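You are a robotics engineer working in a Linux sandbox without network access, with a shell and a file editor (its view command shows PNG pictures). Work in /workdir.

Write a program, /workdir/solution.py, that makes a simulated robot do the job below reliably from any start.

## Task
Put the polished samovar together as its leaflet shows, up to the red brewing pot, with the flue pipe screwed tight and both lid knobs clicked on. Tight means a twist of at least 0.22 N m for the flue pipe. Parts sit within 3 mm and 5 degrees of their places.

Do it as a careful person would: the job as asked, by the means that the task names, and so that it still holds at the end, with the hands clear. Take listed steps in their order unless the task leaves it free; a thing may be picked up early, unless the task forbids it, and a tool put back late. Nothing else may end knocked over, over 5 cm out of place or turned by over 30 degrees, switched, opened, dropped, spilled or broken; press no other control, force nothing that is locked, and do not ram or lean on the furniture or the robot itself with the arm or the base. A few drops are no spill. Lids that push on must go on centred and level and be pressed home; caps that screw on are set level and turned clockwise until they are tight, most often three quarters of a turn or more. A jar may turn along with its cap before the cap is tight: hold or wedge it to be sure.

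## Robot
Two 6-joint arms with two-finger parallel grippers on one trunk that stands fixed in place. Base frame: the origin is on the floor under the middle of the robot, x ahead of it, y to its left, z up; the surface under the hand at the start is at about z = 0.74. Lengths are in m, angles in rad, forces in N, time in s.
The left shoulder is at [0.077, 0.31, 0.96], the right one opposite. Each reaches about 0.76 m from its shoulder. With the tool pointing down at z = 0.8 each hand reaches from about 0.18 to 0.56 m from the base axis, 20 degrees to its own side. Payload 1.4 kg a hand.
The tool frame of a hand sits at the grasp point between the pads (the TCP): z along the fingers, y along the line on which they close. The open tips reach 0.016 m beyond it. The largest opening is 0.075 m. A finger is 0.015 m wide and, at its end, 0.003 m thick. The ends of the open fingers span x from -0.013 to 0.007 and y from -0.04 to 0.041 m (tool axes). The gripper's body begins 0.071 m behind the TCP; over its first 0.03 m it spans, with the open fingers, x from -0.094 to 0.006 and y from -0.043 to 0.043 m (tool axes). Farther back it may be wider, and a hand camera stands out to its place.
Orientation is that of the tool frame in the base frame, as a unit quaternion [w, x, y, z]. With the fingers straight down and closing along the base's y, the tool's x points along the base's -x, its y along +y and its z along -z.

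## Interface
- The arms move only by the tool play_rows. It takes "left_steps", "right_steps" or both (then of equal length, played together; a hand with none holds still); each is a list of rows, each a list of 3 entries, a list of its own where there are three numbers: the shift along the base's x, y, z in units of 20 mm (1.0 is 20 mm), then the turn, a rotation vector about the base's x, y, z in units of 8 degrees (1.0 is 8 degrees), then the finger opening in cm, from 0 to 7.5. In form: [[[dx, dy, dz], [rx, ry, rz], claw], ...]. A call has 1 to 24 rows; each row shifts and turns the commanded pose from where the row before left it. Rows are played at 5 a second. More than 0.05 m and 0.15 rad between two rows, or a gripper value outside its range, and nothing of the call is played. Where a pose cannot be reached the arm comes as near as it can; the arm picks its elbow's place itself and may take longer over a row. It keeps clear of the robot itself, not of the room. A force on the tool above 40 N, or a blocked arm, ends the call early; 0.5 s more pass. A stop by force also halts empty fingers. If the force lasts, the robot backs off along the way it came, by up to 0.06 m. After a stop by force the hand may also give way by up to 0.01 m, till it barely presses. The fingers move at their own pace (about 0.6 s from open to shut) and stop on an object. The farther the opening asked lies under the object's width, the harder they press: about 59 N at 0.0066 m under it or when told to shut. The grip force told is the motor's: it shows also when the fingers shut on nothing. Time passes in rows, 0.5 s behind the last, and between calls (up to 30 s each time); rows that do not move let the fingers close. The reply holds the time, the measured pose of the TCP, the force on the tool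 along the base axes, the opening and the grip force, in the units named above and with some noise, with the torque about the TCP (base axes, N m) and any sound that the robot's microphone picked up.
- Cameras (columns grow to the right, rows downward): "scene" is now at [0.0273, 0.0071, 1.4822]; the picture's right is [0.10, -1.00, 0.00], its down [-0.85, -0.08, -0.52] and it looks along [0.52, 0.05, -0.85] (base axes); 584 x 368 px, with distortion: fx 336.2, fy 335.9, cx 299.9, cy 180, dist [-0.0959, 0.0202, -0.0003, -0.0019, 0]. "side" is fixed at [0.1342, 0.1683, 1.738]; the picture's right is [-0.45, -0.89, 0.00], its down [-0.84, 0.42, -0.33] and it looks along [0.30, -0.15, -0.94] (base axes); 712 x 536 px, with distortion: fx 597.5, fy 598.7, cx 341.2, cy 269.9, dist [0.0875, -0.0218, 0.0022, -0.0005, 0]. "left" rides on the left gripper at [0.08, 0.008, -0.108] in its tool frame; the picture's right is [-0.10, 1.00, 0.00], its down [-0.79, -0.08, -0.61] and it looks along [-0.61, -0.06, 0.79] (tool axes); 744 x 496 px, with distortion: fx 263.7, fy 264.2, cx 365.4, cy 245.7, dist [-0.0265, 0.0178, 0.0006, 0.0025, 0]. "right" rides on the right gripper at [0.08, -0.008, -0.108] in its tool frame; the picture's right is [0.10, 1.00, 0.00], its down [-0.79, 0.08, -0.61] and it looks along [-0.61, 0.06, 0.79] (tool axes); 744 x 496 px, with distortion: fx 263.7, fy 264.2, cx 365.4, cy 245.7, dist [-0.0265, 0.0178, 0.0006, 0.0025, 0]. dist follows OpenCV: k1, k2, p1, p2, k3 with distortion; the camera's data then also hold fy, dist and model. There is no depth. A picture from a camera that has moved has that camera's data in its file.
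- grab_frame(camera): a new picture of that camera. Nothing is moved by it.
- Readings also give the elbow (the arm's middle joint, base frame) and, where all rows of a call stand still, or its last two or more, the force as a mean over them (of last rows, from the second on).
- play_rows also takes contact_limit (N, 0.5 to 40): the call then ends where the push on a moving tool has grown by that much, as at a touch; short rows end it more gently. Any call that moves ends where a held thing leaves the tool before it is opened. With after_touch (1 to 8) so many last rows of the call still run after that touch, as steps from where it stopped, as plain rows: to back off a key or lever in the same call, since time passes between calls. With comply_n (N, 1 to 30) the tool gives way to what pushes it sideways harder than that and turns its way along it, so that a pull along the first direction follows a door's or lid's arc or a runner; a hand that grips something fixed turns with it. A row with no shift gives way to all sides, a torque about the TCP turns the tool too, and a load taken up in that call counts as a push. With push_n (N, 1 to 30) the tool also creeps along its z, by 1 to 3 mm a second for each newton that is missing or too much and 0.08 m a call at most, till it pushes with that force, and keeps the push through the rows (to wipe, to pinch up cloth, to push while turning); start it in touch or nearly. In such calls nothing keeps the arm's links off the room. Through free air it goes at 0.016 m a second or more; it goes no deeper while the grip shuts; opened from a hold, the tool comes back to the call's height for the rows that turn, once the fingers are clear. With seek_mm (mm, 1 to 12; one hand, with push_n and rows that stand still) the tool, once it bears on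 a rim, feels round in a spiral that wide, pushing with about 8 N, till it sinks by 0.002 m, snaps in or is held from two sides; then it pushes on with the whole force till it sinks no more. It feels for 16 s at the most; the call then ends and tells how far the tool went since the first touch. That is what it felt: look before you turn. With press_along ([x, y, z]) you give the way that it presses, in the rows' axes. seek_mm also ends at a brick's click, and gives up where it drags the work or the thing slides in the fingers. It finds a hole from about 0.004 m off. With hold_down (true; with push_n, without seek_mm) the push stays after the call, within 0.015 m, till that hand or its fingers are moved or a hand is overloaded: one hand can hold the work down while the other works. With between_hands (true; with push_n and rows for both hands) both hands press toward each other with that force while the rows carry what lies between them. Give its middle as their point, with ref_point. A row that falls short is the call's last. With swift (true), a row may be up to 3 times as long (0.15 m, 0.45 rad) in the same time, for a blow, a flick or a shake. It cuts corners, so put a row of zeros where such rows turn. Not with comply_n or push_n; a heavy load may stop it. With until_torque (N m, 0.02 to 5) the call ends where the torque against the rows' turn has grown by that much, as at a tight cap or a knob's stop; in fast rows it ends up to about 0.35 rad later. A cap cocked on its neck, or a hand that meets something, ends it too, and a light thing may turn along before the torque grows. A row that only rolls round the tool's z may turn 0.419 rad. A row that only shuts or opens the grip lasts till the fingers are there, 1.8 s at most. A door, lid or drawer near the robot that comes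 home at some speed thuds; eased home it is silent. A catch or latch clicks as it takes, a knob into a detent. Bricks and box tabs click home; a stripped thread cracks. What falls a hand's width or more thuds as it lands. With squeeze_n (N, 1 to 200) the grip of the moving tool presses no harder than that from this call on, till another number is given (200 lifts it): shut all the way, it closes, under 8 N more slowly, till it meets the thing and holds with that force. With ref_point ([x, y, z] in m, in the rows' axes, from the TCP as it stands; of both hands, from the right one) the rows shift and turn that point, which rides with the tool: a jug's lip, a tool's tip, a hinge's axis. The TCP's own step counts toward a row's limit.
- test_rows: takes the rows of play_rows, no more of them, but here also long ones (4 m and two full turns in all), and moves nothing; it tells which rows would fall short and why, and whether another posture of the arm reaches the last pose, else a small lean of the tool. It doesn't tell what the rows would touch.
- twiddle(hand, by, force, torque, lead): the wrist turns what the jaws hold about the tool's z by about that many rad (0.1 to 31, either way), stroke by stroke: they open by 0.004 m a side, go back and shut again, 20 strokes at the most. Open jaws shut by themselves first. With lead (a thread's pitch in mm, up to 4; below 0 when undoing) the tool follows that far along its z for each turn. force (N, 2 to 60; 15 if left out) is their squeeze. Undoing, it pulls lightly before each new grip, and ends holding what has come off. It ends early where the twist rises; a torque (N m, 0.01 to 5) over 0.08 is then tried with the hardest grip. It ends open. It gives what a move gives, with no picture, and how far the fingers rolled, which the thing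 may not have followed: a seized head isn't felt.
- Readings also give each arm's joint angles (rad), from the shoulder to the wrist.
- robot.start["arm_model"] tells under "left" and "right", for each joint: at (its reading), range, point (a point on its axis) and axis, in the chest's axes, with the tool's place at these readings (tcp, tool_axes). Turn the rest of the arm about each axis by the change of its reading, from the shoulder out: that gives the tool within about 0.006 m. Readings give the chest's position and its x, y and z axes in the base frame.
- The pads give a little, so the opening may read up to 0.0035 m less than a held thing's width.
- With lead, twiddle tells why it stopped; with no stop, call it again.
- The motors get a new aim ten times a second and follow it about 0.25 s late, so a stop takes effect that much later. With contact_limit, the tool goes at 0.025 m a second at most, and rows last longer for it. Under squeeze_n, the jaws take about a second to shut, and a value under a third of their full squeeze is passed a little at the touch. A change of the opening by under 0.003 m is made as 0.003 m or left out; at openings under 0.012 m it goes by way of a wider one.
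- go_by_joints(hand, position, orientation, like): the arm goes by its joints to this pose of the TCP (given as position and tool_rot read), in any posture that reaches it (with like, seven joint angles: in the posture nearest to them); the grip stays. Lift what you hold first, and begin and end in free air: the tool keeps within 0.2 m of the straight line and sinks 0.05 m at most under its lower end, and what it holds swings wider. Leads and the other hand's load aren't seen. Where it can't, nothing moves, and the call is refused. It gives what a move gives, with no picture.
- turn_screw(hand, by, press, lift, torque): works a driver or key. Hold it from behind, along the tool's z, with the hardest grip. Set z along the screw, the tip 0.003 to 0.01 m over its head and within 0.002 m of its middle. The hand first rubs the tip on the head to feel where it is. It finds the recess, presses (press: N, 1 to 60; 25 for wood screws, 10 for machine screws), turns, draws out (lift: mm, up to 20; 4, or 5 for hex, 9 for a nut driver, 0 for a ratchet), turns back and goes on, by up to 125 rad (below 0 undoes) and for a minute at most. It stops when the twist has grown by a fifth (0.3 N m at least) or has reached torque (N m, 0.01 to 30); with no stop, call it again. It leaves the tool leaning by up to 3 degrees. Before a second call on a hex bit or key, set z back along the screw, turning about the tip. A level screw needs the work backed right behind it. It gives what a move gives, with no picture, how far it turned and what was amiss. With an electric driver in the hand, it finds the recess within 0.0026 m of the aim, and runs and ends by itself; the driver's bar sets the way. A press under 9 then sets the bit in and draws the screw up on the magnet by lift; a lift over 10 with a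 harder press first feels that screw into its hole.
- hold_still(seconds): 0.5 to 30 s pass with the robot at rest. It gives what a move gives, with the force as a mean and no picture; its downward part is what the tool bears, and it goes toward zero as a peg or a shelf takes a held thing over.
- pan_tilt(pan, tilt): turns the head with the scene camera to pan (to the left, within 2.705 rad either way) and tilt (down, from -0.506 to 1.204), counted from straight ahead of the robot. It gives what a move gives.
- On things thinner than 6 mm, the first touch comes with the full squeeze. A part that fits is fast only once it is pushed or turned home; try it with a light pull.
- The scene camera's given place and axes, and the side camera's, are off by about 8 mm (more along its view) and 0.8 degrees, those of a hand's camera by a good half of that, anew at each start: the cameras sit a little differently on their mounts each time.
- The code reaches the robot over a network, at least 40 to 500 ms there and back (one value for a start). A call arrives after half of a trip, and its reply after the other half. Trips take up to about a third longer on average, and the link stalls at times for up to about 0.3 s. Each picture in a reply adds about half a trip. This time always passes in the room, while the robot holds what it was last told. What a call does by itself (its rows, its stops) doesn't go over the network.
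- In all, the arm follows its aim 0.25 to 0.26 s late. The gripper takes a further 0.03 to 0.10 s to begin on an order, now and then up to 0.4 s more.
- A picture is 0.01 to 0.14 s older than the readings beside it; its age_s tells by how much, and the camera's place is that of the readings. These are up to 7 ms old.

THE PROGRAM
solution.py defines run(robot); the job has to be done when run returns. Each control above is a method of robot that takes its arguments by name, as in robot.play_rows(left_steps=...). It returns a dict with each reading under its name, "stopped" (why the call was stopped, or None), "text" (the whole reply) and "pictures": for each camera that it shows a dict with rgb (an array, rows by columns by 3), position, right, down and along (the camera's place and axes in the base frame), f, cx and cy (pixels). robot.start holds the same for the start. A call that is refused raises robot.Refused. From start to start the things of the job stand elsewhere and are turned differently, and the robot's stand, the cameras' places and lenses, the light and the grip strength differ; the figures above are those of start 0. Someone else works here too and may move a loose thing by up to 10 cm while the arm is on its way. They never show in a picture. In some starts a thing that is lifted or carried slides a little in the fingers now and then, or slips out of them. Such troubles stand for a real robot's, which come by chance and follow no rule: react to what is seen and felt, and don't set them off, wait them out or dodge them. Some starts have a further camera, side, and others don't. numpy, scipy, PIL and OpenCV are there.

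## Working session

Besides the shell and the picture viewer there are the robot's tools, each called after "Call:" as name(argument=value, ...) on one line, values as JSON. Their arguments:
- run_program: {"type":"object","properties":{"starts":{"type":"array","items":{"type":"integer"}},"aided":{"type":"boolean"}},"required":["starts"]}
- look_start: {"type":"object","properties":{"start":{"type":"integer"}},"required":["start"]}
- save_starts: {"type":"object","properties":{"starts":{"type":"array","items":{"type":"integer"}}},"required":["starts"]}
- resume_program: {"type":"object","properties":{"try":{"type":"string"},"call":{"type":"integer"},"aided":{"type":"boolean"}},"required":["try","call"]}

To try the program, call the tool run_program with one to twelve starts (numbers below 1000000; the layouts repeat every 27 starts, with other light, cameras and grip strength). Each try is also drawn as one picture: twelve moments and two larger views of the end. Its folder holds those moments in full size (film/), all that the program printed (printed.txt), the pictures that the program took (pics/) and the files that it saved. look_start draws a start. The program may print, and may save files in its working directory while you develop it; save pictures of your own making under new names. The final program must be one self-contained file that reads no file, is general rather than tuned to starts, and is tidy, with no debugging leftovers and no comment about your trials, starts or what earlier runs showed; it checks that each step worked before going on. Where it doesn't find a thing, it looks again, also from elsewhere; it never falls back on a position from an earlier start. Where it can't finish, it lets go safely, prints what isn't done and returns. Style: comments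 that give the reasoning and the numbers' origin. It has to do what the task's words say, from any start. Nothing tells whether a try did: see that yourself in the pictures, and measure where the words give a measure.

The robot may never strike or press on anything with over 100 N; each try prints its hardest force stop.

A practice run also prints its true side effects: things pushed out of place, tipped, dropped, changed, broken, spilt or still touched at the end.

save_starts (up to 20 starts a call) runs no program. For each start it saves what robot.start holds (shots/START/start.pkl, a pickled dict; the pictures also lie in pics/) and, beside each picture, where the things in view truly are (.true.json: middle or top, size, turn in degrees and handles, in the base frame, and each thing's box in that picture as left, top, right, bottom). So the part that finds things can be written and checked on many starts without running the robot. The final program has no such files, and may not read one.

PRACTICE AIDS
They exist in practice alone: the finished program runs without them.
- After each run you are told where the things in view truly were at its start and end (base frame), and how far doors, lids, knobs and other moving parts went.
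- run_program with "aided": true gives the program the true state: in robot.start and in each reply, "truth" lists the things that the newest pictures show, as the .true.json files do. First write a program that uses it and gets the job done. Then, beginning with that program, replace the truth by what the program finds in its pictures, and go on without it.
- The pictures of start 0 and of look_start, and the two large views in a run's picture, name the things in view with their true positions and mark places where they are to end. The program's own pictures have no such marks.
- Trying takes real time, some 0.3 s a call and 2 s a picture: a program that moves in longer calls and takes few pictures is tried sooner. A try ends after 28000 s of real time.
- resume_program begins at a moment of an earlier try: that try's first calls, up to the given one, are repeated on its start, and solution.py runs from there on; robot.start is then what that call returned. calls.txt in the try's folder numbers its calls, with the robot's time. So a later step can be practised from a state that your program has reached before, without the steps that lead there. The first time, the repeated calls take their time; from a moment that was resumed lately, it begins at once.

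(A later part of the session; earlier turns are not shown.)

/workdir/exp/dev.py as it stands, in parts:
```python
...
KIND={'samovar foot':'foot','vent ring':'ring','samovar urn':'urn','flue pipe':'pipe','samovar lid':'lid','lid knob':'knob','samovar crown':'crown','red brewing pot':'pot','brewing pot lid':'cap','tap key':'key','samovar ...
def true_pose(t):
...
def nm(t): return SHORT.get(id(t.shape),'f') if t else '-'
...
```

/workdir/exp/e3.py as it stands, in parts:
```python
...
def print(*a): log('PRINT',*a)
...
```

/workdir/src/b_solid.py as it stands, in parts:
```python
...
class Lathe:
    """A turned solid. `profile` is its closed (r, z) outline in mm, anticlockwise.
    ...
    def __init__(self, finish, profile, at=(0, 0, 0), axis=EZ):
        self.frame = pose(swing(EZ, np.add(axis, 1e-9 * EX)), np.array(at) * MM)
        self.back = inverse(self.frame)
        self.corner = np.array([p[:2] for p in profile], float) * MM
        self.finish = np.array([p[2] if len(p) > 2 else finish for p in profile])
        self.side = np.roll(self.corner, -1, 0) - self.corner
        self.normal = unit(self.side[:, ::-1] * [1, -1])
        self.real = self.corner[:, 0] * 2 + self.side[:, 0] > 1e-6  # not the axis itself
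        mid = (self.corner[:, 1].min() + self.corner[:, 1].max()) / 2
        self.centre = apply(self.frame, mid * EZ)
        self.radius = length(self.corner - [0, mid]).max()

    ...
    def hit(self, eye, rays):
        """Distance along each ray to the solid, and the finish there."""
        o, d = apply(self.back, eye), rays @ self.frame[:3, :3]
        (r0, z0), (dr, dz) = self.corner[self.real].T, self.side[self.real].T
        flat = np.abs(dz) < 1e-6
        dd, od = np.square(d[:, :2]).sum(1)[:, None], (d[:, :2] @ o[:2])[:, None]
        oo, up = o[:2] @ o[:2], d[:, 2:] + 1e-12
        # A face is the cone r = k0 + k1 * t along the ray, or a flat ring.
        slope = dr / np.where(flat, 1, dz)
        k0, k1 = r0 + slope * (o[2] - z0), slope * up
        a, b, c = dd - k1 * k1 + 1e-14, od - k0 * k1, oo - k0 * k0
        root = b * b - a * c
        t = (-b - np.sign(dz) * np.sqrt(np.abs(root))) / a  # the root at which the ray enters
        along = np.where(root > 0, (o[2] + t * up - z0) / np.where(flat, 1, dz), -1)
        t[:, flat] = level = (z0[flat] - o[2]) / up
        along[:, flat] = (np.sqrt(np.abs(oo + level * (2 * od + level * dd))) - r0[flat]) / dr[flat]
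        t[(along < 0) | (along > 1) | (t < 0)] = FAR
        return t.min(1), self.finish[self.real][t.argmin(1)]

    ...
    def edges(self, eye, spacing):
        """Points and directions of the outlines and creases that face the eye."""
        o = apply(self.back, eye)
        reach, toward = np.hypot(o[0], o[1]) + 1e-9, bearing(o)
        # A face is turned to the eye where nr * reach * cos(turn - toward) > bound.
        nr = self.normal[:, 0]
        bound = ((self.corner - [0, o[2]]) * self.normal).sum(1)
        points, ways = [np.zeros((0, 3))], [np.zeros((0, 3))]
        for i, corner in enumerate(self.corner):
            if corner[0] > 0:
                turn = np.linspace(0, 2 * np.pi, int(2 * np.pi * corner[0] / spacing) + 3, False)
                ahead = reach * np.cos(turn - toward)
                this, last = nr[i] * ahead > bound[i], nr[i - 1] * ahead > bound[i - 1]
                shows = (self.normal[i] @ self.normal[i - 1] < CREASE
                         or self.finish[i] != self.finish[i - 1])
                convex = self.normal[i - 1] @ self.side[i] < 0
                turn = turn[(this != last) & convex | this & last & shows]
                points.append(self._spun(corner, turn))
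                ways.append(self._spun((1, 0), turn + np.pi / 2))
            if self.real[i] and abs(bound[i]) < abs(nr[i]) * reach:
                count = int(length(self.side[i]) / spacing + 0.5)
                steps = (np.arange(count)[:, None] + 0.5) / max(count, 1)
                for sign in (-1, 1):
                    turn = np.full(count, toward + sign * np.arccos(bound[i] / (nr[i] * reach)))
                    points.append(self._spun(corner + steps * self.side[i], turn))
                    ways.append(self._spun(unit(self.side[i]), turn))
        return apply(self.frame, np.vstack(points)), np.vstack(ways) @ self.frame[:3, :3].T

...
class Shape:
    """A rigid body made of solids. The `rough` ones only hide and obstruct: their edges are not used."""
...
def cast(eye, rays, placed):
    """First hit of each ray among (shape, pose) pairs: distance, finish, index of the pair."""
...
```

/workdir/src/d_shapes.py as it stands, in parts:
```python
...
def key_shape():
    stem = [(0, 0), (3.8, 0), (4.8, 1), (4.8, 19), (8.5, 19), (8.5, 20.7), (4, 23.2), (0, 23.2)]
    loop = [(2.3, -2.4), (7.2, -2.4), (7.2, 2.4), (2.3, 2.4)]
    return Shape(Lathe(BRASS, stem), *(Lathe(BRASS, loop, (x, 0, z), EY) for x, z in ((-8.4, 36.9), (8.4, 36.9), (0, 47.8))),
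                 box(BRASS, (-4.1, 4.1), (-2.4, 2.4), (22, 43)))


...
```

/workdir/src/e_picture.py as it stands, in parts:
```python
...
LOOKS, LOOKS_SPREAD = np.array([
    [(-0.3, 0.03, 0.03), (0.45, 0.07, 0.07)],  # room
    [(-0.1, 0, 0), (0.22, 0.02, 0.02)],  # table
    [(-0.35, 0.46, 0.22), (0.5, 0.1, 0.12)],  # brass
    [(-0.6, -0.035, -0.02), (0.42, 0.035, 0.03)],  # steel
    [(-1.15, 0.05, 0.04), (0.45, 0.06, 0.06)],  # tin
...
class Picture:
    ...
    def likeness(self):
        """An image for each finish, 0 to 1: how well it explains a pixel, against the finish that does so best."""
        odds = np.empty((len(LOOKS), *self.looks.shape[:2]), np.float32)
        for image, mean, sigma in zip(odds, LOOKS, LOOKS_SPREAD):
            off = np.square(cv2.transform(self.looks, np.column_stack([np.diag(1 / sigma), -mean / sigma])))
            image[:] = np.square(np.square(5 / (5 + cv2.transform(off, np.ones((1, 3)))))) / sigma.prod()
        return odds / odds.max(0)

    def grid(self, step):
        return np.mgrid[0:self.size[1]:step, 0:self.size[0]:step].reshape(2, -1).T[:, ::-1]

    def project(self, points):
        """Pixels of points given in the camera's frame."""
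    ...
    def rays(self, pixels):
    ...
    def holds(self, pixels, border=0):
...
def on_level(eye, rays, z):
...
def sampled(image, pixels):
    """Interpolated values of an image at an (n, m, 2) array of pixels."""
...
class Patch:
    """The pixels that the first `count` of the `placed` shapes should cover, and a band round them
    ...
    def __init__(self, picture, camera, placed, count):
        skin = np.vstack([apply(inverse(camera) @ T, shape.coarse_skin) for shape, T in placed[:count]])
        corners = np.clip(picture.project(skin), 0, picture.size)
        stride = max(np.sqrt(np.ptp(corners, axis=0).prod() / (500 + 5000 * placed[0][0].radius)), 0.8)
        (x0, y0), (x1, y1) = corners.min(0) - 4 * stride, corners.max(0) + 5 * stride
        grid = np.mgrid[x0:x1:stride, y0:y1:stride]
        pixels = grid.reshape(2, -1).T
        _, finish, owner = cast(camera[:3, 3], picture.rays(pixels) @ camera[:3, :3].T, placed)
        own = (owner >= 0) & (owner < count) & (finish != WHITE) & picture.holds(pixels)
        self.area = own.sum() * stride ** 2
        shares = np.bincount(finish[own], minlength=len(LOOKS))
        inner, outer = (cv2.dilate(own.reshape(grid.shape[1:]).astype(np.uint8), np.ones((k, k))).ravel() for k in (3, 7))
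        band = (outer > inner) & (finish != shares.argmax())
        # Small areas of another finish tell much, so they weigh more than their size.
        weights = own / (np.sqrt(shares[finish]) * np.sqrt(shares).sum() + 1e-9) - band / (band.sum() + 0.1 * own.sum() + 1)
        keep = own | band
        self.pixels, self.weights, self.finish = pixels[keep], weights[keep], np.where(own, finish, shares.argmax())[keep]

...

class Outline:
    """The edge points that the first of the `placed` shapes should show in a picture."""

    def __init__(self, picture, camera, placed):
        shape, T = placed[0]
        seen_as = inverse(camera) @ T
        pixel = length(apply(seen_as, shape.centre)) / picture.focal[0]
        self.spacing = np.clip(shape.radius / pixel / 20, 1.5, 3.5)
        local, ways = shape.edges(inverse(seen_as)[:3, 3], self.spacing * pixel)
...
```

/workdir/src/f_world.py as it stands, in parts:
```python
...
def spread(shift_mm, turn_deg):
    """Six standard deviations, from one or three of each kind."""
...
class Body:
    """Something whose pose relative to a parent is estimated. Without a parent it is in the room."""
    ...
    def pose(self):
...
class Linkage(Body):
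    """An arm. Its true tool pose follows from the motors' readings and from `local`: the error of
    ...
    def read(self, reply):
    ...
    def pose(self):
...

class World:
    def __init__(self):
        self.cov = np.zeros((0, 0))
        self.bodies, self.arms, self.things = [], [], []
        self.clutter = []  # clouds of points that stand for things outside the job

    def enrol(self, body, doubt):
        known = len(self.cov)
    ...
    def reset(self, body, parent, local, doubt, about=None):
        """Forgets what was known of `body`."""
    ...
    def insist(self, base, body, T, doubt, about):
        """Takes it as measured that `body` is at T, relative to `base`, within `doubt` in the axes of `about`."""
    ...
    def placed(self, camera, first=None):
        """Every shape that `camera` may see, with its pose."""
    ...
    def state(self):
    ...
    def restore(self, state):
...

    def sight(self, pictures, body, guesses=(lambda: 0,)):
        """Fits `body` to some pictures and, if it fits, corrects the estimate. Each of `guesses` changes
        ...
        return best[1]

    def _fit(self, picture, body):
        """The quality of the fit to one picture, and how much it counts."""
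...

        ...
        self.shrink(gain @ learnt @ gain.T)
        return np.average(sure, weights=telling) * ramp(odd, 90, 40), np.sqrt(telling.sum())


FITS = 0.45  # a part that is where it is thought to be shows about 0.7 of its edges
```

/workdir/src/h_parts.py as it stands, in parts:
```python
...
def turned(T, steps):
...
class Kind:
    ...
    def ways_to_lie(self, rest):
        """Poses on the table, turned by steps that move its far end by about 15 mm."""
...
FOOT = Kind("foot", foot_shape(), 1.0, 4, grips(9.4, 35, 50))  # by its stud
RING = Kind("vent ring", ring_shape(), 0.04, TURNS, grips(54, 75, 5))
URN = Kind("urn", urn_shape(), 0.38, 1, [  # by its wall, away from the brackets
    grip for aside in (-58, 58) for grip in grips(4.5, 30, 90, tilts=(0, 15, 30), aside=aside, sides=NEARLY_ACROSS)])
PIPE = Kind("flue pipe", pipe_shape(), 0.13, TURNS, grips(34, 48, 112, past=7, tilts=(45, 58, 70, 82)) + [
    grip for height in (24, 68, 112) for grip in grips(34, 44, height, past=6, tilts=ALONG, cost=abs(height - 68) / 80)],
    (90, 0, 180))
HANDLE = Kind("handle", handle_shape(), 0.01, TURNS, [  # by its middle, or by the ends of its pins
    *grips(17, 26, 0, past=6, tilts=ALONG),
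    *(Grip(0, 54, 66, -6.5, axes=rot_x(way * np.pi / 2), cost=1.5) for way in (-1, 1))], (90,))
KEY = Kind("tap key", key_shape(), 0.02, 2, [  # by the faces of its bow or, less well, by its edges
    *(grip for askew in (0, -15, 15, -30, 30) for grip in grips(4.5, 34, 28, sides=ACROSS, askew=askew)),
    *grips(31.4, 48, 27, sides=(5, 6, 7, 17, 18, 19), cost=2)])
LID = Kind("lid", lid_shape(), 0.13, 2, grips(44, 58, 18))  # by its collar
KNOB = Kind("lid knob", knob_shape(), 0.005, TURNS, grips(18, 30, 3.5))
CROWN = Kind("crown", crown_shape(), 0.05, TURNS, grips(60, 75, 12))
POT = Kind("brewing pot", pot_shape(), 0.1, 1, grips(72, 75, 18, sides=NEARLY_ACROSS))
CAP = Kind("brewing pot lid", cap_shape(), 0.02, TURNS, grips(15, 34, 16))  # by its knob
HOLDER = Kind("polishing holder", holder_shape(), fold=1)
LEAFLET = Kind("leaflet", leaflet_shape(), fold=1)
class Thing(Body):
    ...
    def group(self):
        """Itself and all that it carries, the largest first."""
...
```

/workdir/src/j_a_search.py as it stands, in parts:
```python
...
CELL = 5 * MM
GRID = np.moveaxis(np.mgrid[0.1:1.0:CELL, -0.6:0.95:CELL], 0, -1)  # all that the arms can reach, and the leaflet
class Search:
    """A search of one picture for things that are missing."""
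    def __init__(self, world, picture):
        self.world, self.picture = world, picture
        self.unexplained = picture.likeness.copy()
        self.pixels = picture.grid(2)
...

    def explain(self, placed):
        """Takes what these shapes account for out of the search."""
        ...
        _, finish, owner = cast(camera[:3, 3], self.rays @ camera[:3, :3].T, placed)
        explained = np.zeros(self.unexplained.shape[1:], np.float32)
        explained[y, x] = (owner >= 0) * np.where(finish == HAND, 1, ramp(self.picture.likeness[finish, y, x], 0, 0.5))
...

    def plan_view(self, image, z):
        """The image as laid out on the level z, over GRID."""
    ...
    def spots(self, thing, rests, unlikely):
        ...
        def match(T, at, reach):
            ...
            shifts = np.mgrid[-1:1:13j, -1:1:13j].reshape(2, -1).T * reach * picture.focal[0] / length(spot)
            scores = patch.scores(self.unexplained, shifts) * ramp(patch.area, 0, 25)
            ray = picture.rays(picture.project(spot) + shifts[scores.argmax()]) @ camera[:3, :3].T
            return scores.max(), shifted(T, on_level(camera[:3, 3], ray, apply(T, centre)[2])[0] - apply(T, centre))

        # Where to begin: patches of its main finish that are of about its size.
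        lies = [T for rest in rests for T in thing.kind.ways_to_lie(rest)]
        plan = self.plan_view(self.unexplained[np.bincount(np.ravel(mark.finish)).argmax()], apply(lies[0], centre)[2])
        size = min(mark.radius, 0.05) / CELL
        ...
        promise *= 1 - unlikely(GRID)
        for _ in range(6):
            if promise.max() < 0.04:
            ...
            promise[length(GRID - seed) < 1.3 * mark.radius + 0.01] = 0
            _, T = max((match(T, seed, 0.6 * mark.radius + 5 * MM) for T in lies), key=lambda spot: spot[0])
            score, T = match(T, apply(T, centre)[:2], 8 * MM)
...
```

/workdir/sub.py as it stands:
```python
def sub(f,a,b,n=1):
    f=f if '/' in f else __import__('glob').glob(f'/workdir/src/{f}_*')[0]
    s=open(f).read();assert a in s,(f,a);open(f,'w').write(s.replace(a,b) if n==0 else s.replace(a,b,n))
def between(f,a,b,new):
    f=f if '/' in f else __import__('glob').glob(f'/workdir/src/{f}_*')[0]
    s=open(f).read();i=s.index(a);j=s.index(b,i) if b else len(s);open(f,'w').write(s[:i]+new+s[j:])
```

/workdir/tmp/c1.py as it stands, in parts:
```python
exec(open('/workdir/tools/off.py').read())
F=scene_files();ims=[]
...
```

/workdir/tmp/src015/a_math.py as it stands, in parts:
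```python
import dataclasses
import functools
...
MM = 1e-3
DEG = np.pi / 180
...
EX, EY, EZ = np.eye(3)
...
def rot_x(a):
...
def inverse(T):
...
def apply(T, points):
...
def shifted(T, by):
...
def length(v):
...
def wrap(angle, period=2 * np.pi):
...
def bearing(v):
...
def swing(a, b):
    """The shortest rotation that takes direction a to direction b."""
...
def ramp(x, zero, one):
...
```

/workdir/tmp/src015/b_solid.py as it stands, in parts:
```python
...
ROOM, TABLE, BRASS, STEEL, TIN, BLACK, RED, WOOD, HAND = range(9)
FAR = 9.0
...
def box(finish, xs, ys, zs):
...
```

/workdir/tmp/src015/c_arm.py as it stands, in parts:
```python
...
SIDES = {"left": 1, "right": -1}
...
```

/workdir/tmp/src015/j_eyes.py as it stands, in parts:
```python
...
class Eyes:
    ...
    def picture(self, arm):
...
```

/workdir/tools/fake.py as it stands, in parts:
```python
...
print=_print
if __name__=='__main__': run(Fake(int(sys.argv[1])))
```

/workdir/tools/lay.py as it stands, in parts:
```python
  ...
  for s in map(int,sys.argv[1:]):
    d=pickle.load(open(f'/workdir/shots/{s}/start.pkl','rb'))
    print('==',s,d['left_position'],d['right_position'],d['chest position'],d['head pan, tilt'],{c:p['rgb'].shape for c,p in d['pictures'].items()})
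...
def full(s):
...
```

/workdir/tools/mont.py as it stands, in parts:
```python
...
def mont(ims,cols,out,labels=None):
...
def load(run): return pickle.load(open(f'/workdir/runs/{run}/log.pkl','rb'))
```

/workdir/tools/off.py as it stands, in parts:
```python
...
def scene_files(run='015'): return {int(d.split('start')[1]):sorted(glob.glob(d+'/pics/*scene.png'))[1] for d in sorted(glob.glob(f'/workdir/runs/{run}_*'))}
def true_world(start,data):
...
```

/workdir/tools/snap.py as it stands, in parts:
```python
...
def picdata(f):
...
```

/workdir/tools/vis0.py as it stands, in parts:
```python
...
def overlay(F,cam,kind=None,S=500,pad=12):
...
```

View /workdir/tmp/a.png

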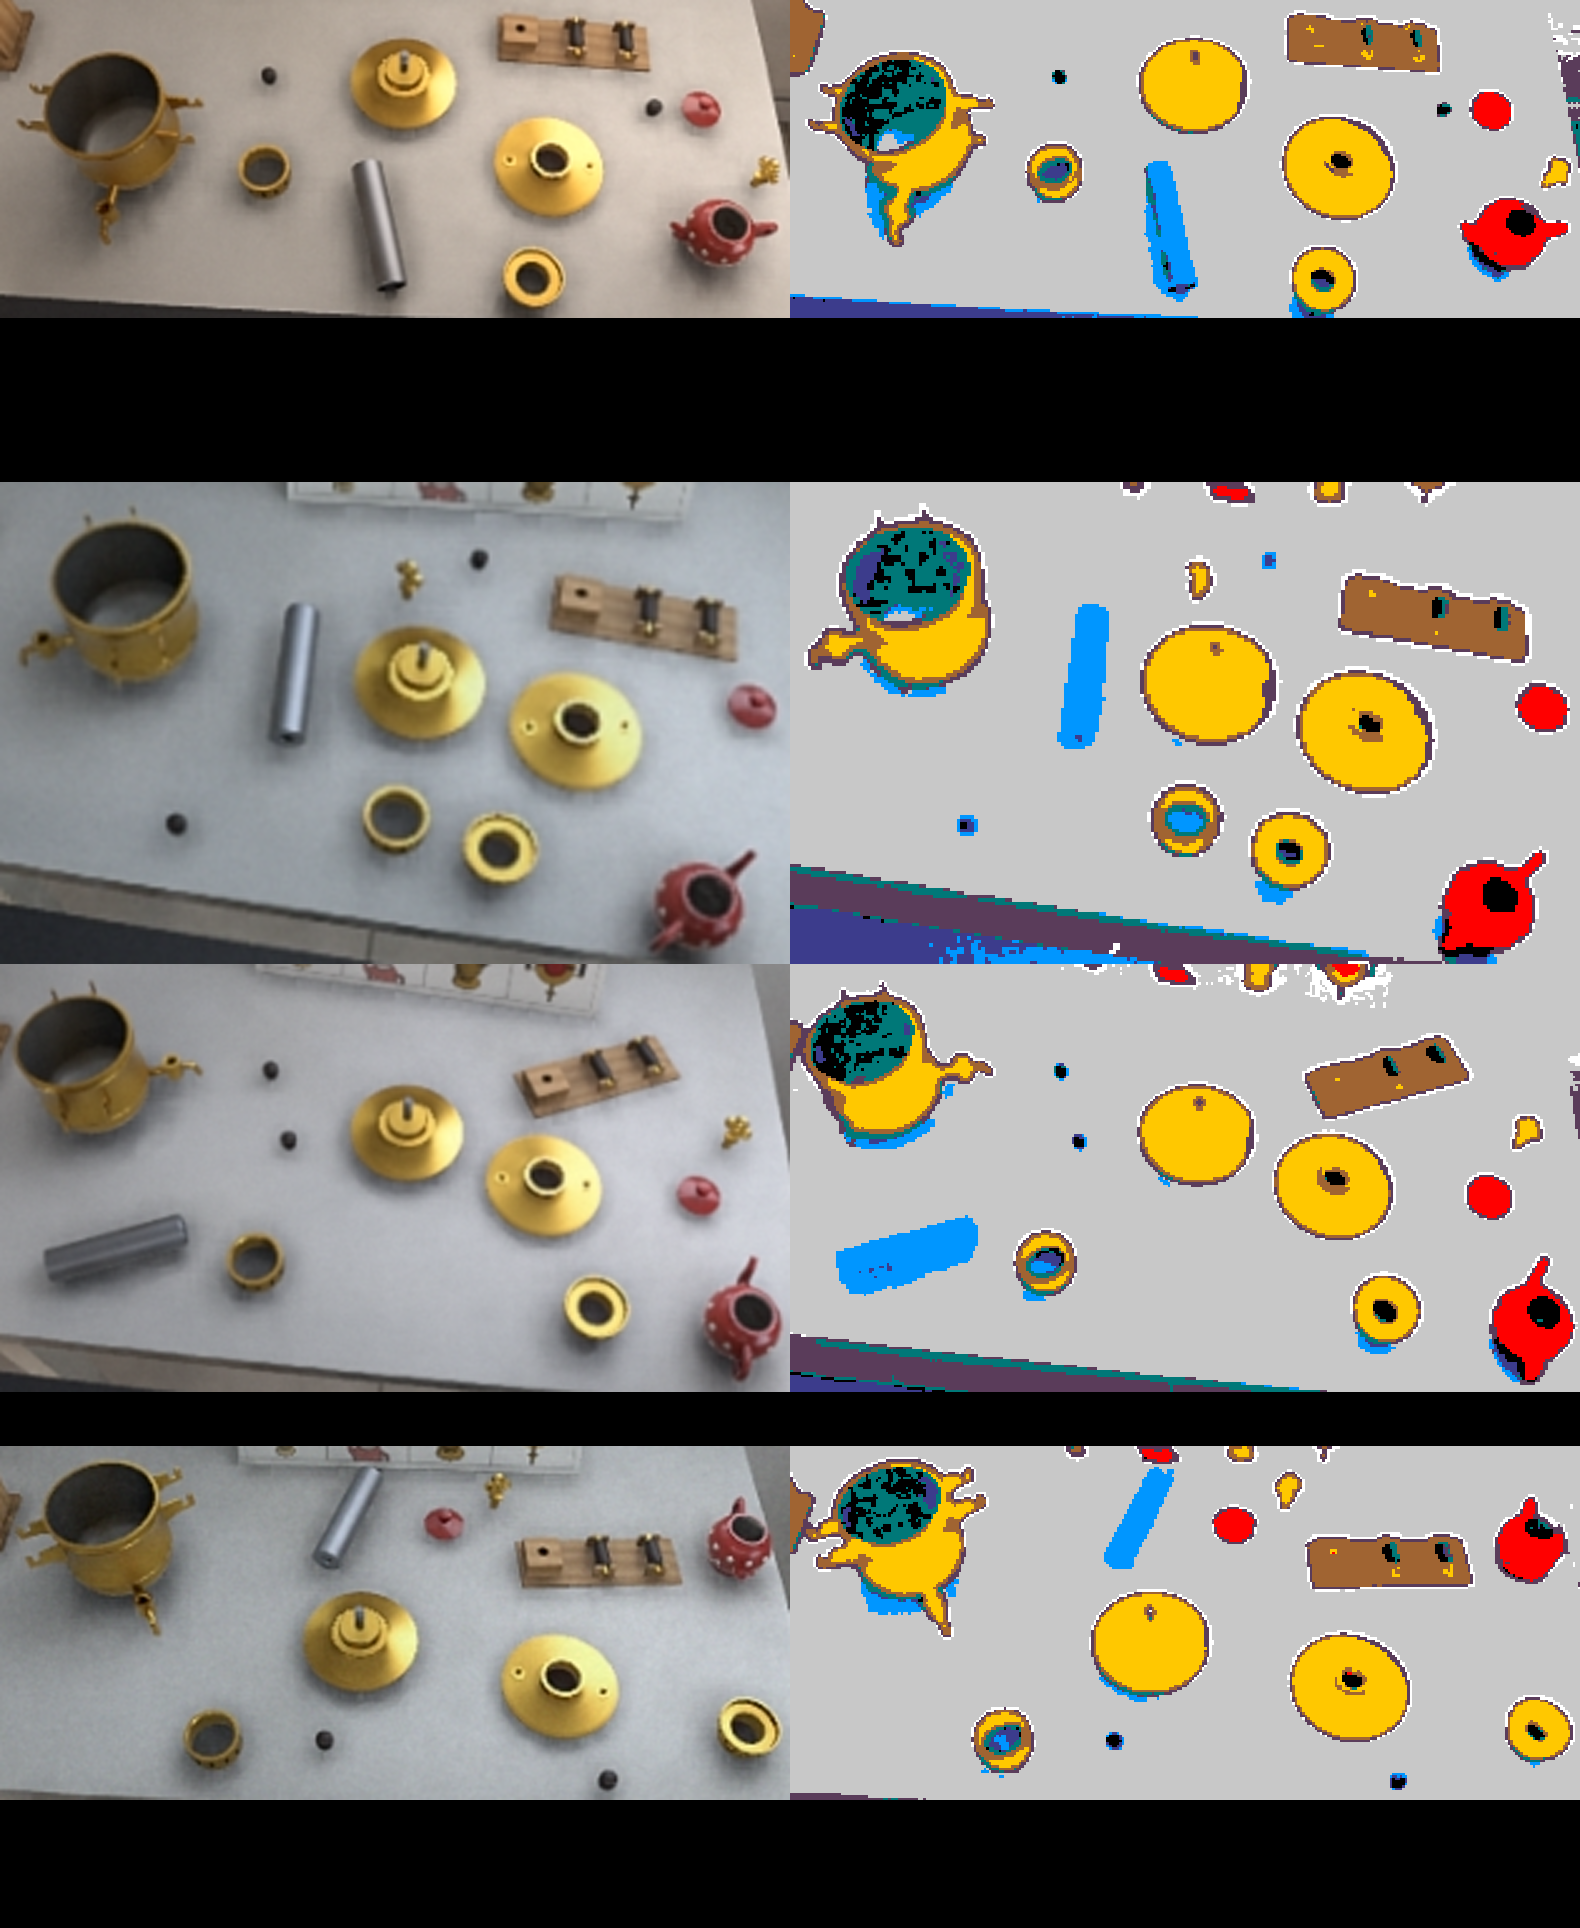

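```bash
cd /workdir && export OMP_NUM_THREADS=1 && python - <<'E'
from sub import *
between('e','        odds = np.empty((len(LOOKS)','    def grid(self','''        def odds(mean, sigma):
            off = np.square(cv2.transform(self.looks, np.column_stack([np.diag(1 / sigma), -mean / sigma])))
            return np.square(np.square(5 / (5 + cv2.transform(off, np.ones((1, 3)))))) / float(sigma.prod())

        images = np.array(list(map(odds, LOOKS, LOOKS_SPREAD)))
        for finish in (BRASS, RED):  # the colour of thin parts is blurred with the table's
            images[finish] += 0.4 * odds(LOOKS[[finish, TABLE]].mean(0), LOOKS_SPREAD[[finish, TABLE]].mean(0))
        return images / images.max(0)

''')
between('e','        shares = np.bincount(finish[own]','class Outline','''        main = np.bincount(finish[own], minlength=1).argmax()
        inner, outer = (cv2.dilate(own.reshape(grid.shape[1:]).astype(np.uint8), np.ones((k, k))).ravel() for k in (3, 7))
        keep = own | (outer > inner) & (finish != main) & picture.holds(pixels)
        self.pixels, self.finish = pixels[keep], np.where(own, finish, main)[keep]
        self.weights = np.where(own, 1, -0.6)[keep] / (own.sum() + 1e-9)

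    def scores(self, likeness, shifts=np.zeros((1, 2))):
        """How well the patch matches at each shift; 1 at best."""
        x, y = np.clip((self.pixels[:, None] + shifts).round().astype(int), 0, np.subtract(likeness.shape[:0:-1], 1)).T
        return likeness[self.finish, y, x] @ self.weights


''')
between('f','    def sight(self','    def _fit','''    def trials(self, pictures, body, guesses):
        """Fits `body` to some pictures once for each of `guesses`, and gives the outcomes, the best first.
        A guess changes what is assumed beforehand, and returns by how much better its fit has to be."""
        before, trials = self.state(), []
        for guess in guesses:
            handicap = guess()
            qualities, counts = np.array([self._fit(picture, body) for picture in pictures]).T
            if counts.any():
                quality = np.average(qualities, weights=np.sqrt(counts))
                trials.append(Trial((quality - handicap - CHANCE) * counts.sum(), quality, body.pose(), self.state()))
            self.restore(before)
        return sorted(trials, key=lambda trial: -trial.evidence)

    def sight(self, pictures, body, guesses=(lambda: 0,)):
        """Corrects the estimate by the best of the trials, if that fits. Gives its quality,
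        or None if too little of the body is in view to tell."""
        for best in self.trials(pictures, body, guesses):
            if best.quality > FITS:
                self.restore(best.state)
            return best.quality

''')
sub('f','ramp(odd, 90, 40), np.sqrt(telling.sum())','ramp(odd, 90, 40), telling.sum()')
sub('f','''

FITS = 0.45  # a part that is where it is thought to be shows about 0.7 of its edges
''','')
sub('f','''class World:''','''# A part that is where it is thought to be shows about 0.7 of its edges; up to 0.3 are matched by chance.
FITS, CHANCE = 0.45, 0.3
Trial = collections.namedtuple("Trial", "evidence quality pose state")


class World:''')
sub('a','import dataclasses','import collections\nimport dataclasses')
S='/workdir/src/j_a_search.py'
between(S,'            scores = patch.scores','        # Where to begin','''            scores = patch.scores(self.unexplained, shifts) * ramp(patch.area, 0, 25)
            ray = picture.rays(picture.project(spot) + shifts[scores.argmax()]) @ camera[:3, :3].T
            T = shifted(T, on_level(camera[:3, 3], ray, apply(T, centre)[2])[0] - apply(T, centre))
            return (scores.max() - 0.4) * patch.area, scores.max(), T

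''')
between(S,'            _, T = max((match',None,'''            T = max((match(T, seed, 0.6 * mark.radius + 5 * MM) for T in lies[::3]), key=lambda m: m[0])[2]
            _, score, T = max((match(lie, apply(T, centre)[:2], 10 * MM) for lie in lies), key=lambda m: m[0])
            yield score * (1 - unlikely(apply(T, centre)[:2])), T

    def finds(self, thing, rests, unlikely):
        """Of the spots, those where its edges fit as well: (merit, trial) for each."""
        world, camera = self.world, self.picture.camera

        def guess():
            middle = pose(at=apply(T, thing.shape.centre))
            world.reset(thing, None, T, spread((30, 30, 0.3), (0.2, 0.2, 8)), middle)
            ray = pose(swing(EZ, (middle - camera.pose())[:3, 3] + 1e-9))
            world.insist(camera, thing, T, spread((2, 2, 999), 999), middle @ ray)
            return 0

        spots = sorted(self.spots(thing, rests, unlikely), key=lambda spot: -spot[0])
        for score, T in spots:
            if score > max(0.3, spots[0][0] - 0.3):
                for trial in world.trials([self.picture], thing.group()[0], [guess]):
                    self.last.append((round(score, 2), round(trial.quality, 2)))
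                    if trial.quality > FITS:
                        yield score + trial.quality, trial

    def find(self, thing, rests, unlikely):
        """Looks for `thing`. `unlikely` tells for places (x, y), from 0 to 1, how odd it would be to find it there."""
        self.last = []
        finds = list(self.finds(thing, rests, unlikely))
        self.last, thing.last = [], self.last
        # Foot and lid look alike, and so do ring and crown: a spot is left to the one that it suits better.
        for other in self.world.things:
            if not other.found and {thing.kind, other.kind} in ({FOOT, LID}, {RING, CROWN}):
                for rival, its in self.finds(other, [0], unlikely):
                    finds = [(merit, own) for merit, own in finds if merit > rival or length((own.pose - its.pose)[:2, 3]) > 0.03]
        if finds:
            self.world.restore(max(finds, key=lambda find: find[0])[1].state)
            for each in thing.group():
                each.found = True
            self.explain([(each.shape, each.pose()) for each in thing.group()])


''')
E
cat > tools/fs.py <<'E'
exec(open('/workdir/tools/off.py').read())
def test(s,f,show=False):
    w=World();data=picdata(f);cam=Body(w,None,Picture(data).told,spread((8,8,14),.8));pic=Picture(data,cam);t0=time.process_time()
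    if 'shots' in f:
        st=pickle.load(open(f'/workdir/shots/{s}/start.pkl','rb'));w.arms=[Linkage(w,h,st) for h in SIDES]
    Th=[Thing(w,k) for k in(LEAFLET,LID,FOOT,URN,POT,HOLDER,CROWN,RING,PIPE,CAP,KEY,KNOB,KNOB)]
    for x in(0,60): w.reset(Thing(w,HANDLE),Th[5],pose(rot_x(np.pi/2),np.array([x,0,16.6])*MM),spread(.7,1))
    S=Search(w,pic);out=''
    for t in Th:
        M=[x.middle()[1] for x in w.things if x.found and x.kind in(URN,FOOT,LID,POT)];m=np.mean(M) if len(M)>2 else .15
        S.find(t,t.kind.rests[:1],lambda p:.8*ramp(abs(p[...,1]-m),.42,.55))
    for t in Th:
        U=[u for u in lay.full(s) if KIND.get(u['name'])==nm(t)];n=nm(t)[:4];sc=','.join('%.0f/%.0f'%(100*a,100*b) for a,b in t.last[:2+(t.kind is KNOB)]);bad=''
        if not t.found: bad='MISS'
        elif U:
            T=min((true_pose(u) for u in U),key=lambda T:length(T[:3,3]-t.pose()[:3,3]));e=length(apply(T,t.shape.centre)-t.middle())
            k=2 if t.kind is PIPE else 0;a=wrap(bearing(T[:,k])-bearing(t.pose()[:,k]),np.pi if t.kind in(PIPE,KEY) else 2*np.pi)/DEG
            if e>.04: bad=f'WRONG{e*1e3:.0f}'
            elif t.kind in(URN,POT,HOLDER,PIPE) and abs(a)>8: bad=f'({a:.0f}d)'
        if bad or ALL: out+=f' {n}:{sc}{bad}'
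    print(s,'%.0fs'%(time.process_time()-t0),out,flush=True)
    return overlay(dict(file=f,cam=cam.pose(),things=[(nm(t) if t.kind is not LEAFLET else 'leaflet',t.pose()) for t in w.things if t.found]),None,800)
ALL='all' in sys.argv
if __name__=='__main__':
    F=scene_files()
    if 'shots' in sys.argv: F={s:glob.glob(f'/workdir/shots/{s}/pics/*scene.png')[0] for s in range(40)}
    mont([test(s,F[s]) for s in eval(sys.argv[1])][:4],2,'/workdir/tmp/a.png')
E
(python tools/fs.py "sorted(F)[:3]" all;python tools/fs.py "sorted(F)[3:6]") > tmp/o1.txt 2>&1 & python tools/fs.py "sorted(F)[6:]"; wait; cat tmp/o1.txt
```

```text
8 6s  ring:MISS
9 6s 
10 6s  urn:84/59,76/25(-180d) pipe:87/64,57/24(-9d)
11 5s 
12 5s  key:MISS
13 5s  urn:87/72,75/44(-180d) ring:MISS
1 5s  f:69/75,48/23 lid:99/73,98/69 foot:97/79 urn:79/59,63/32(179d) pot:83/73,66/61 hold:86/77,63/47 crow:97/74 ring:MISS pipe:83/82 cap:99/81 key:91/69,72/55 knob:85/26,80/5,75/82 knob:85/28,80/0,60/82
2 5s  f:51/79,43/20 lid:100/73,98/70 foot:97/80 urn:84/72,80/37 pot:85/77,85/71 hold:86/76,62/22 crow:97/77,83/59 ring:95/71,95/71 pipe:87/68,87/67 cap:98/83 key:MISS knob:69/83,59/81,58/16 knob:59/81,58/16,49/9
4 5s  f:56/75,40/31 lid:99/71,98/69 foot:97/79 urn:83/67 pot:80/73,80/73 hold:84/75,62/49 crow:96/73 ring:MISS pipe:89/69 cap:97/81 key:82/68 knob:79/1,70/6,58/49WRONG420 knob:79/1,70/6MISS
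5 5s  urn:80/50(-151d) ring:MISS
6 6s  f:38/14MISS key:79/29,78/34MISS
7 6s 
```

```bash
cd /workdir && export OMP_NUM_THREADS=1 && python - <<'E'
from sub import *
between('e','        stride = max(np.sqrt(np.ptp','        pixels = grid.reshape','''        # The grid does not depend on how a shape is turned, so that turns can be compared closely.
        shape, T = placed[0]
        across = shape.radius * picture.focal[0] / length(apply(inverse(camera) @ T, shape.centre))
        stride = max(round(across / (12 + 150 * shape.radius)), 1)
        (x0, y0), (x1, y1) = corners.min(0) // stride - 3, corners.max(0) // stride + 5
        grid = np.mgrid[x0:x1, y0:y1] * stride
''')
between('e','        self.weights = np.where(own, 1, -0.6)','class Outline','''        self.own = own[keep]

    def scores(self, likeness, unexplained, shifts):
        """How well the patch matches at each shift; 1 at best."""
        x, y = np.clip((self.pixels[:, None] + shifts).round().astype(int), 0, np.subtract(unexplained.shape[::-1], 1)).T
        return (likeness[self.finish, y, x] * np.where(self.own, unexplained[y, x], -0.6)).sum(1) / (self.own.sum() + 1e-9)


''')
sub('d','''    return Shape(Lathe(BRASS, stem), *(Lathe(BRASS, loop, (x, 0, z), EY) for x, z in ((-8.4, 36.9), (8.4, 36.9), (0, 47.8))),
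                 box(BRASS, (-4.1, 4.1), (-2.4, 2.4), (22, 43)))''','''    return Shape(box(BRASS, (-4.1, 4.1), (-2.4, 2.4), (22, 43)), Lathe(BRASS, stem),
                 *(Lathe(BRASS, loop, (x, 0, z), EY) for x, z in ((-8.4, 36.9), (8.4, 36.9), (0, 47.8))))''')
S='/workdir/src/j_a_search.py'
sub(S,'self.unexplained = picture.likeness.copy()','self.unexplained = np.ones(picture.size[::-1], np.float32)')
sub(S,'np.zeros(self.unexplained.shape[1:], np.float32)','np.zeros_like(self.unexplained)')
sub(S,'patch.scores(self.unexplained, shifts)','patch.scores(picture.likeness, self.unexplained, shifts)')
between(S,'        plan = self.plan_view(self.unex','        for _ in range(6)','''        plan, table = (self.plan_view(image, apply(lies[0], centre)[2]) for image in (
            picture.likeness[np.bincount(np.ravel(mark.finish)).argmax()] * self.unexplained,
            picture.likeness[[TABLE, WHITE]].max(0)))
        near, round_it, table = (cv2.GaussianBlur(image, (0, 0), share * min(mark.radius, 0.05) / CELL)
                                 for image, share in ((plan, 0.45), (plan, 1.3), (table, 2)))
        promise = (near - 0.8 * round_it) * ramp(table, -0.3, 0.7) * (1 - unlikely(GRID))
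''')
sub(S,'0.6 * mark.radius + 5 * MM','min(mark.radius, 0.03) + 8 * MM')
sub(S,'if score > max(0.3, spots[0][0] - 0.3)','if score > 0.35')
sub(S,'''        spots = sorted(self.spots(thing, rests, unlikely), key=lambda spot: -spot[0])
        for score, T in spots:''','''        for score, T in self.spots(thing, rests, unlikely):''')
sub('/workdir/tools/fs.py','t.last[:2+','sorted(t.last,key=lambda x:-sum(x))[:2+')
E
(python tools/fs.py "sorted(F)[:3]" all;python tools/fs.py "sorted(F)[3:6]") > tmp/o1.txt 2>&1 & python tools/fs.py "sorted(F)[6:]"; wait; cat tmp/o1.txt
```

```text
8 9s  ring:MISS
9 9s  urn:82/57,52/29(-180d) pipe:86/44,84/40MISS
10 9s  pipe:86/64,39/41(-9d)
11 8s 
12 8s 
13 9s  urn:86/72(-180d) ring:MISS
1 8s  f:74/75,47/25 lid:99/73,97/69 foot:97/79,53/45 urn:80/59(179d) pot:82/73,82/73 hold:85/77,56/46 crow:98/74 ring:MISS pipe:82/75,45/19 cap:99/81 key:87/69,90/47 knob:74/81,61/82 knob:61/82,50/32
2 8s  f:79/77 lid:100/73,98/70 foot:97/80,64/48 urn:84/73 pot:85/77,85/77 hold:85/77,55/42 crow:98/78,81/58 ring:94/72,94/70 pipe:86/66,80/60 cap:99/82 key:74/68,81/47 knob:70/84,51/80 knob:51/80
4 8s  f:69/75,40/33 lid:99/71,98/69 foot:97/79,65/51 urn:82/66 pot:80/73,79/69 hold:84/75,54/41 crow:98/73 ring:MISS pipe:89/70,53/56 cap:98/80 key:80/67,74/37 knob:36/83,42/56,71/0 knob:42/55,71/0WRONG417
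5 8s  ring:MISS
6 9s  f:38/18MISS
7 9s 
```

```bash
cd /workdir && export OMP_NUM_THREADS=1 && cat > tmp/c2.py <<'E'
exec(open('/workdir/tools/off.py').read())
F=scene_files();ims=[]
for s,k,turn in eval(sys.argv[1]):
    data=picdata(F[s]);w,pic,cam,q=true_world(s,data)
    t=[t for t in w.things if nm(t)==k][0]
    P=Patch(pic,cam.pose(),[(t.shape,turned(t.pose(),turn))],1)
    sh=np.mgrid[-2:3,-2:3].reshape(2,-1).T;sc=P.scores(pic.likeness,np.ones(pic.size[::-1]),sh);print(s,k,turn,P.area,round(sc.max(),3),sh[sc.argmax()],(sc.max()-.4)*P.area)
    lo=P.pixels.min(0).astype(int)-3;hi=P.pixels.max(0).astype(int)+4;z=int(390/(hi-lo).max())
    L=pic.likeness[np.bincount(P.finish).argmax()]
    im=cv2.resize(np.dstack([L*255]*3).astype(np.uint8)[lo[1]:hi[1],lo[0]:hi[0]],None,fx=z,fy=z,interpolation=cv2.INTER_NEAREST)
    for p,o,f in zip(P.pixels,P.own,P.finish): cv2.circle(im,tuple(((p-lo+.5)*z).astype(int)),2,((0,200,0) if f==np.bincount(P.finish).argmax() else (0,100,255)) if o else (255,0,0),-1)
    ims.append(im)
mont(ims,4,'/workdir/tmp/a.png')
E
python tmp/c2.py "[(1,'urn',0),(1,'urn',12),(1,'ring',0),(4,'knob',0)]"
```

```text
1 urn 0 2584 0.794 [0 0] 1019.0317495543732
1 urn 12 2478 0.802 [0 0] 996.1279233894074
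1 ring 0 225 0.95 [0 0] 123.69575116363173
4 knob 0 32 0.363 [0 0] -1.1972687364456416
```

View /workdir/tmp/a.png

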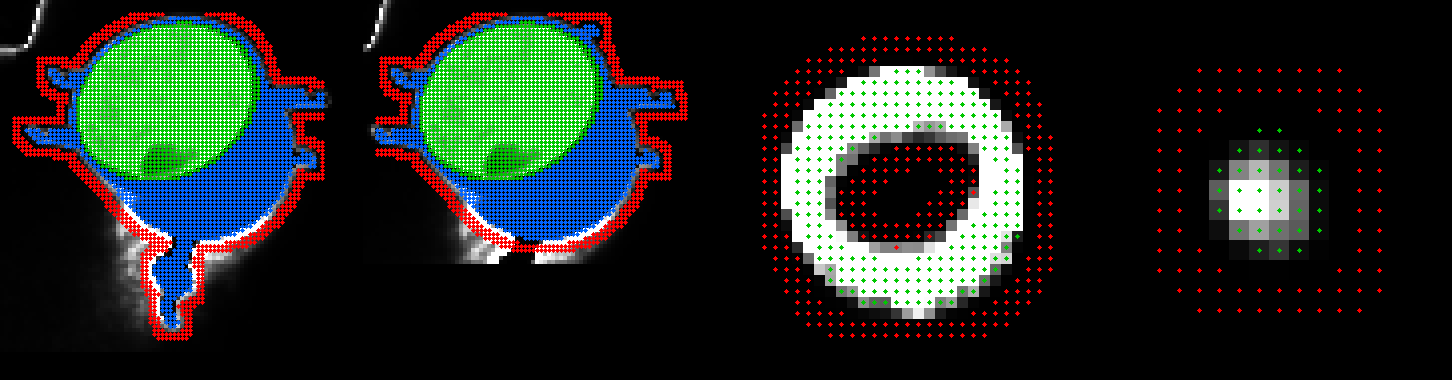

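```bash
cd /workdir && export OMP_NUM_THREADS=1 && python - <<'E'
from sub import *
sub('b','''        self.finish = np.array([p[2] if len(p) > 2 else finish for p in profile])''','''        self.finish, self.finishes = finish, np.array([p[2] if len(p) > 2 else finish for p in profile])''')
sub('b','self.finish[self.real]','self.finishes[self.real]')
sub('b','self.finish[i] != self.finish[i - 1]','self.finishes[i] != self.finishes[i - 1]')
sub('e','main = np.bincount(finish[own], minlength=1).argmax()','main = shape.exact[0].finish')
sub('e','for finish in (BRASS, RED):','for finish in (BRASS, RED, BLACK):')
S='/workdir/src/j_a_search.py'
sub(S,'np.bincount(np.ravel(mark.finish)).argmax()','mark.finish')
E
cat > tmp/c3.py <<'E'
src=open('/workdir/tools/fs.py').read().split("if __name__")[0];exec(src)
_s=Search.spots
def spots(s,t,*a):
    for sc,T in _s(s,t,*a):
        if nm(t)==sys.argv[2]: print(round(sc,2),T[:2,3]*1e3,bearing(T[:,0])/DEG)
        yield sc,T
Search.spots=spots
s=int(sys.argv[1]);test(s,scene_files()[s]);print([(u['centre'],u['yaw']) for u in lay.full(s) if KIND.get(u['name'])==sys.argv[2]])
E
python tmp/c3.py 1 ring
```

```text
0.0 [989.8 196. ] 0.0
0.0 [841.3  63.5] 0.0
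0.0 [1029.   -72.3] 0.0
0.0 [831.  295.1] 0.0
0.0 [841.6 176.8] 0.0
0.0 [840.5 -44.8] 0.0
0.0 [989.7 196. ] 0.0
0.0 [841.2  63.5] 0.0
0.0 [1029.   -72.3] 0.0
0.0 [831.  295.1] 0.0
0.0 [841.5 176.8] 0.0
0.0 [835.4 -44.7] 0.0
1 7s  urn:77/59(179d) ring:MISS
[([0.341, 0.15, 0.752], 63.0)]
```

```bash
cd /workdir && export OMP_NUM_THREADS=1 && python - <<'E'
from sub import *
S='/workdir/src/j_a_search.py'
between(S,'        self.pixels = picture.grid(2)','    def spots','''        self.depth = self.unexplained * FAR
        self.pixels = picture.grid(2)
        self.rays = picture.rays(self.pixels + 0.5)
        self.explain(world.placed(picture.camera))

    def explain(self, placed):
        """Takes what these shapes account for, and what they hide, out of the search."""
        camera, (x, y) = self.picture.camera.pose(), self.pixels.T
        t, finish, owner = cast(camera[:3, 3], self.rays @ camera[:3, :3].T, placed)
        explained, depth = np.zeros_like(self.depth), np.full_like(self.depth, FAR)
        explained[y, x] = (owner >= 0) * np.where(finish == HAND, 1, ramp(self.picture.likeness[finish, y, x], 0, 0.5))
        explained[y, x] *= finish != WHITE
        depth[y, x] = t
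        self.unexplained *= 1 - cv2.dilate(explained, np.ones((4, 4)))
        self.depth = np.minimum(self.depth, cv2.erode(depth, np.ones((2, 2))))

    def plan_view(self, image, z):
        """The image as laid out on the level z, over GRID."""
        points = apply(inverse(self.picture.camera.pose()), np.dstack([GRID, np.full(GRID.shape[:2], z)]))
        pixels = self.picture.project(points)
        shows = self.picture.holds(pixels) & (points[..., 2] > 0.05) & (length(points) < sampled(self.depth, pixels))
        return sampled(image, pixels) * shows

''')
E
python tmp/c3.py 1 urn; python tmp/c2.py "[(1,'urn',0),(1,'urn',12),(13,'urn',0),(13,'urn',12),(4,'knob',0)]"; python - <<'E'
exec(open('/workdir/tools/off.py').read())
print([(k.name,len(k.ways_to_lie(k.rests[0]))) for k in (URN,POT,PIPE,HOLDER,LEAFLET,KEY,HANDLE)])
E
```

```text
0.77 [369.7 301.1] 87.90697674418605
0.1 [ 251.4 -153.7] -54.418604651162774
0.11 [365.4 170.1] 87.90697674418605
0.06 [649.1 177.8] 4.186046511627927
0.08 [ 527.2 -217.3] 163.2558139534884
0.07 [ 539.  -166.7] -20.930232558139533
1 11s  urn:77/59(179d)
[([0.334, 0.301, 0.796], -93.0)]
1 urn 0 2584 0.785 [0 0] 994.1872008960185
1 urn 12 2478 0.774 [0 0] 927.1677624137096
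13 urn 0 2452 0.86 [0 0] 1129.069114176439
13 urn 12 2359 0.857 [0 0] 1079.2267172100255
4 knob 0 32 0.532 [0 0] 4.227805223622028
[('urn', 43), ('brewing pot', 24), ('flue pipe', 28), ('polishing holder', 38), ('leaflet', 15), ('tap key', 6), ('handle', 13)]
```

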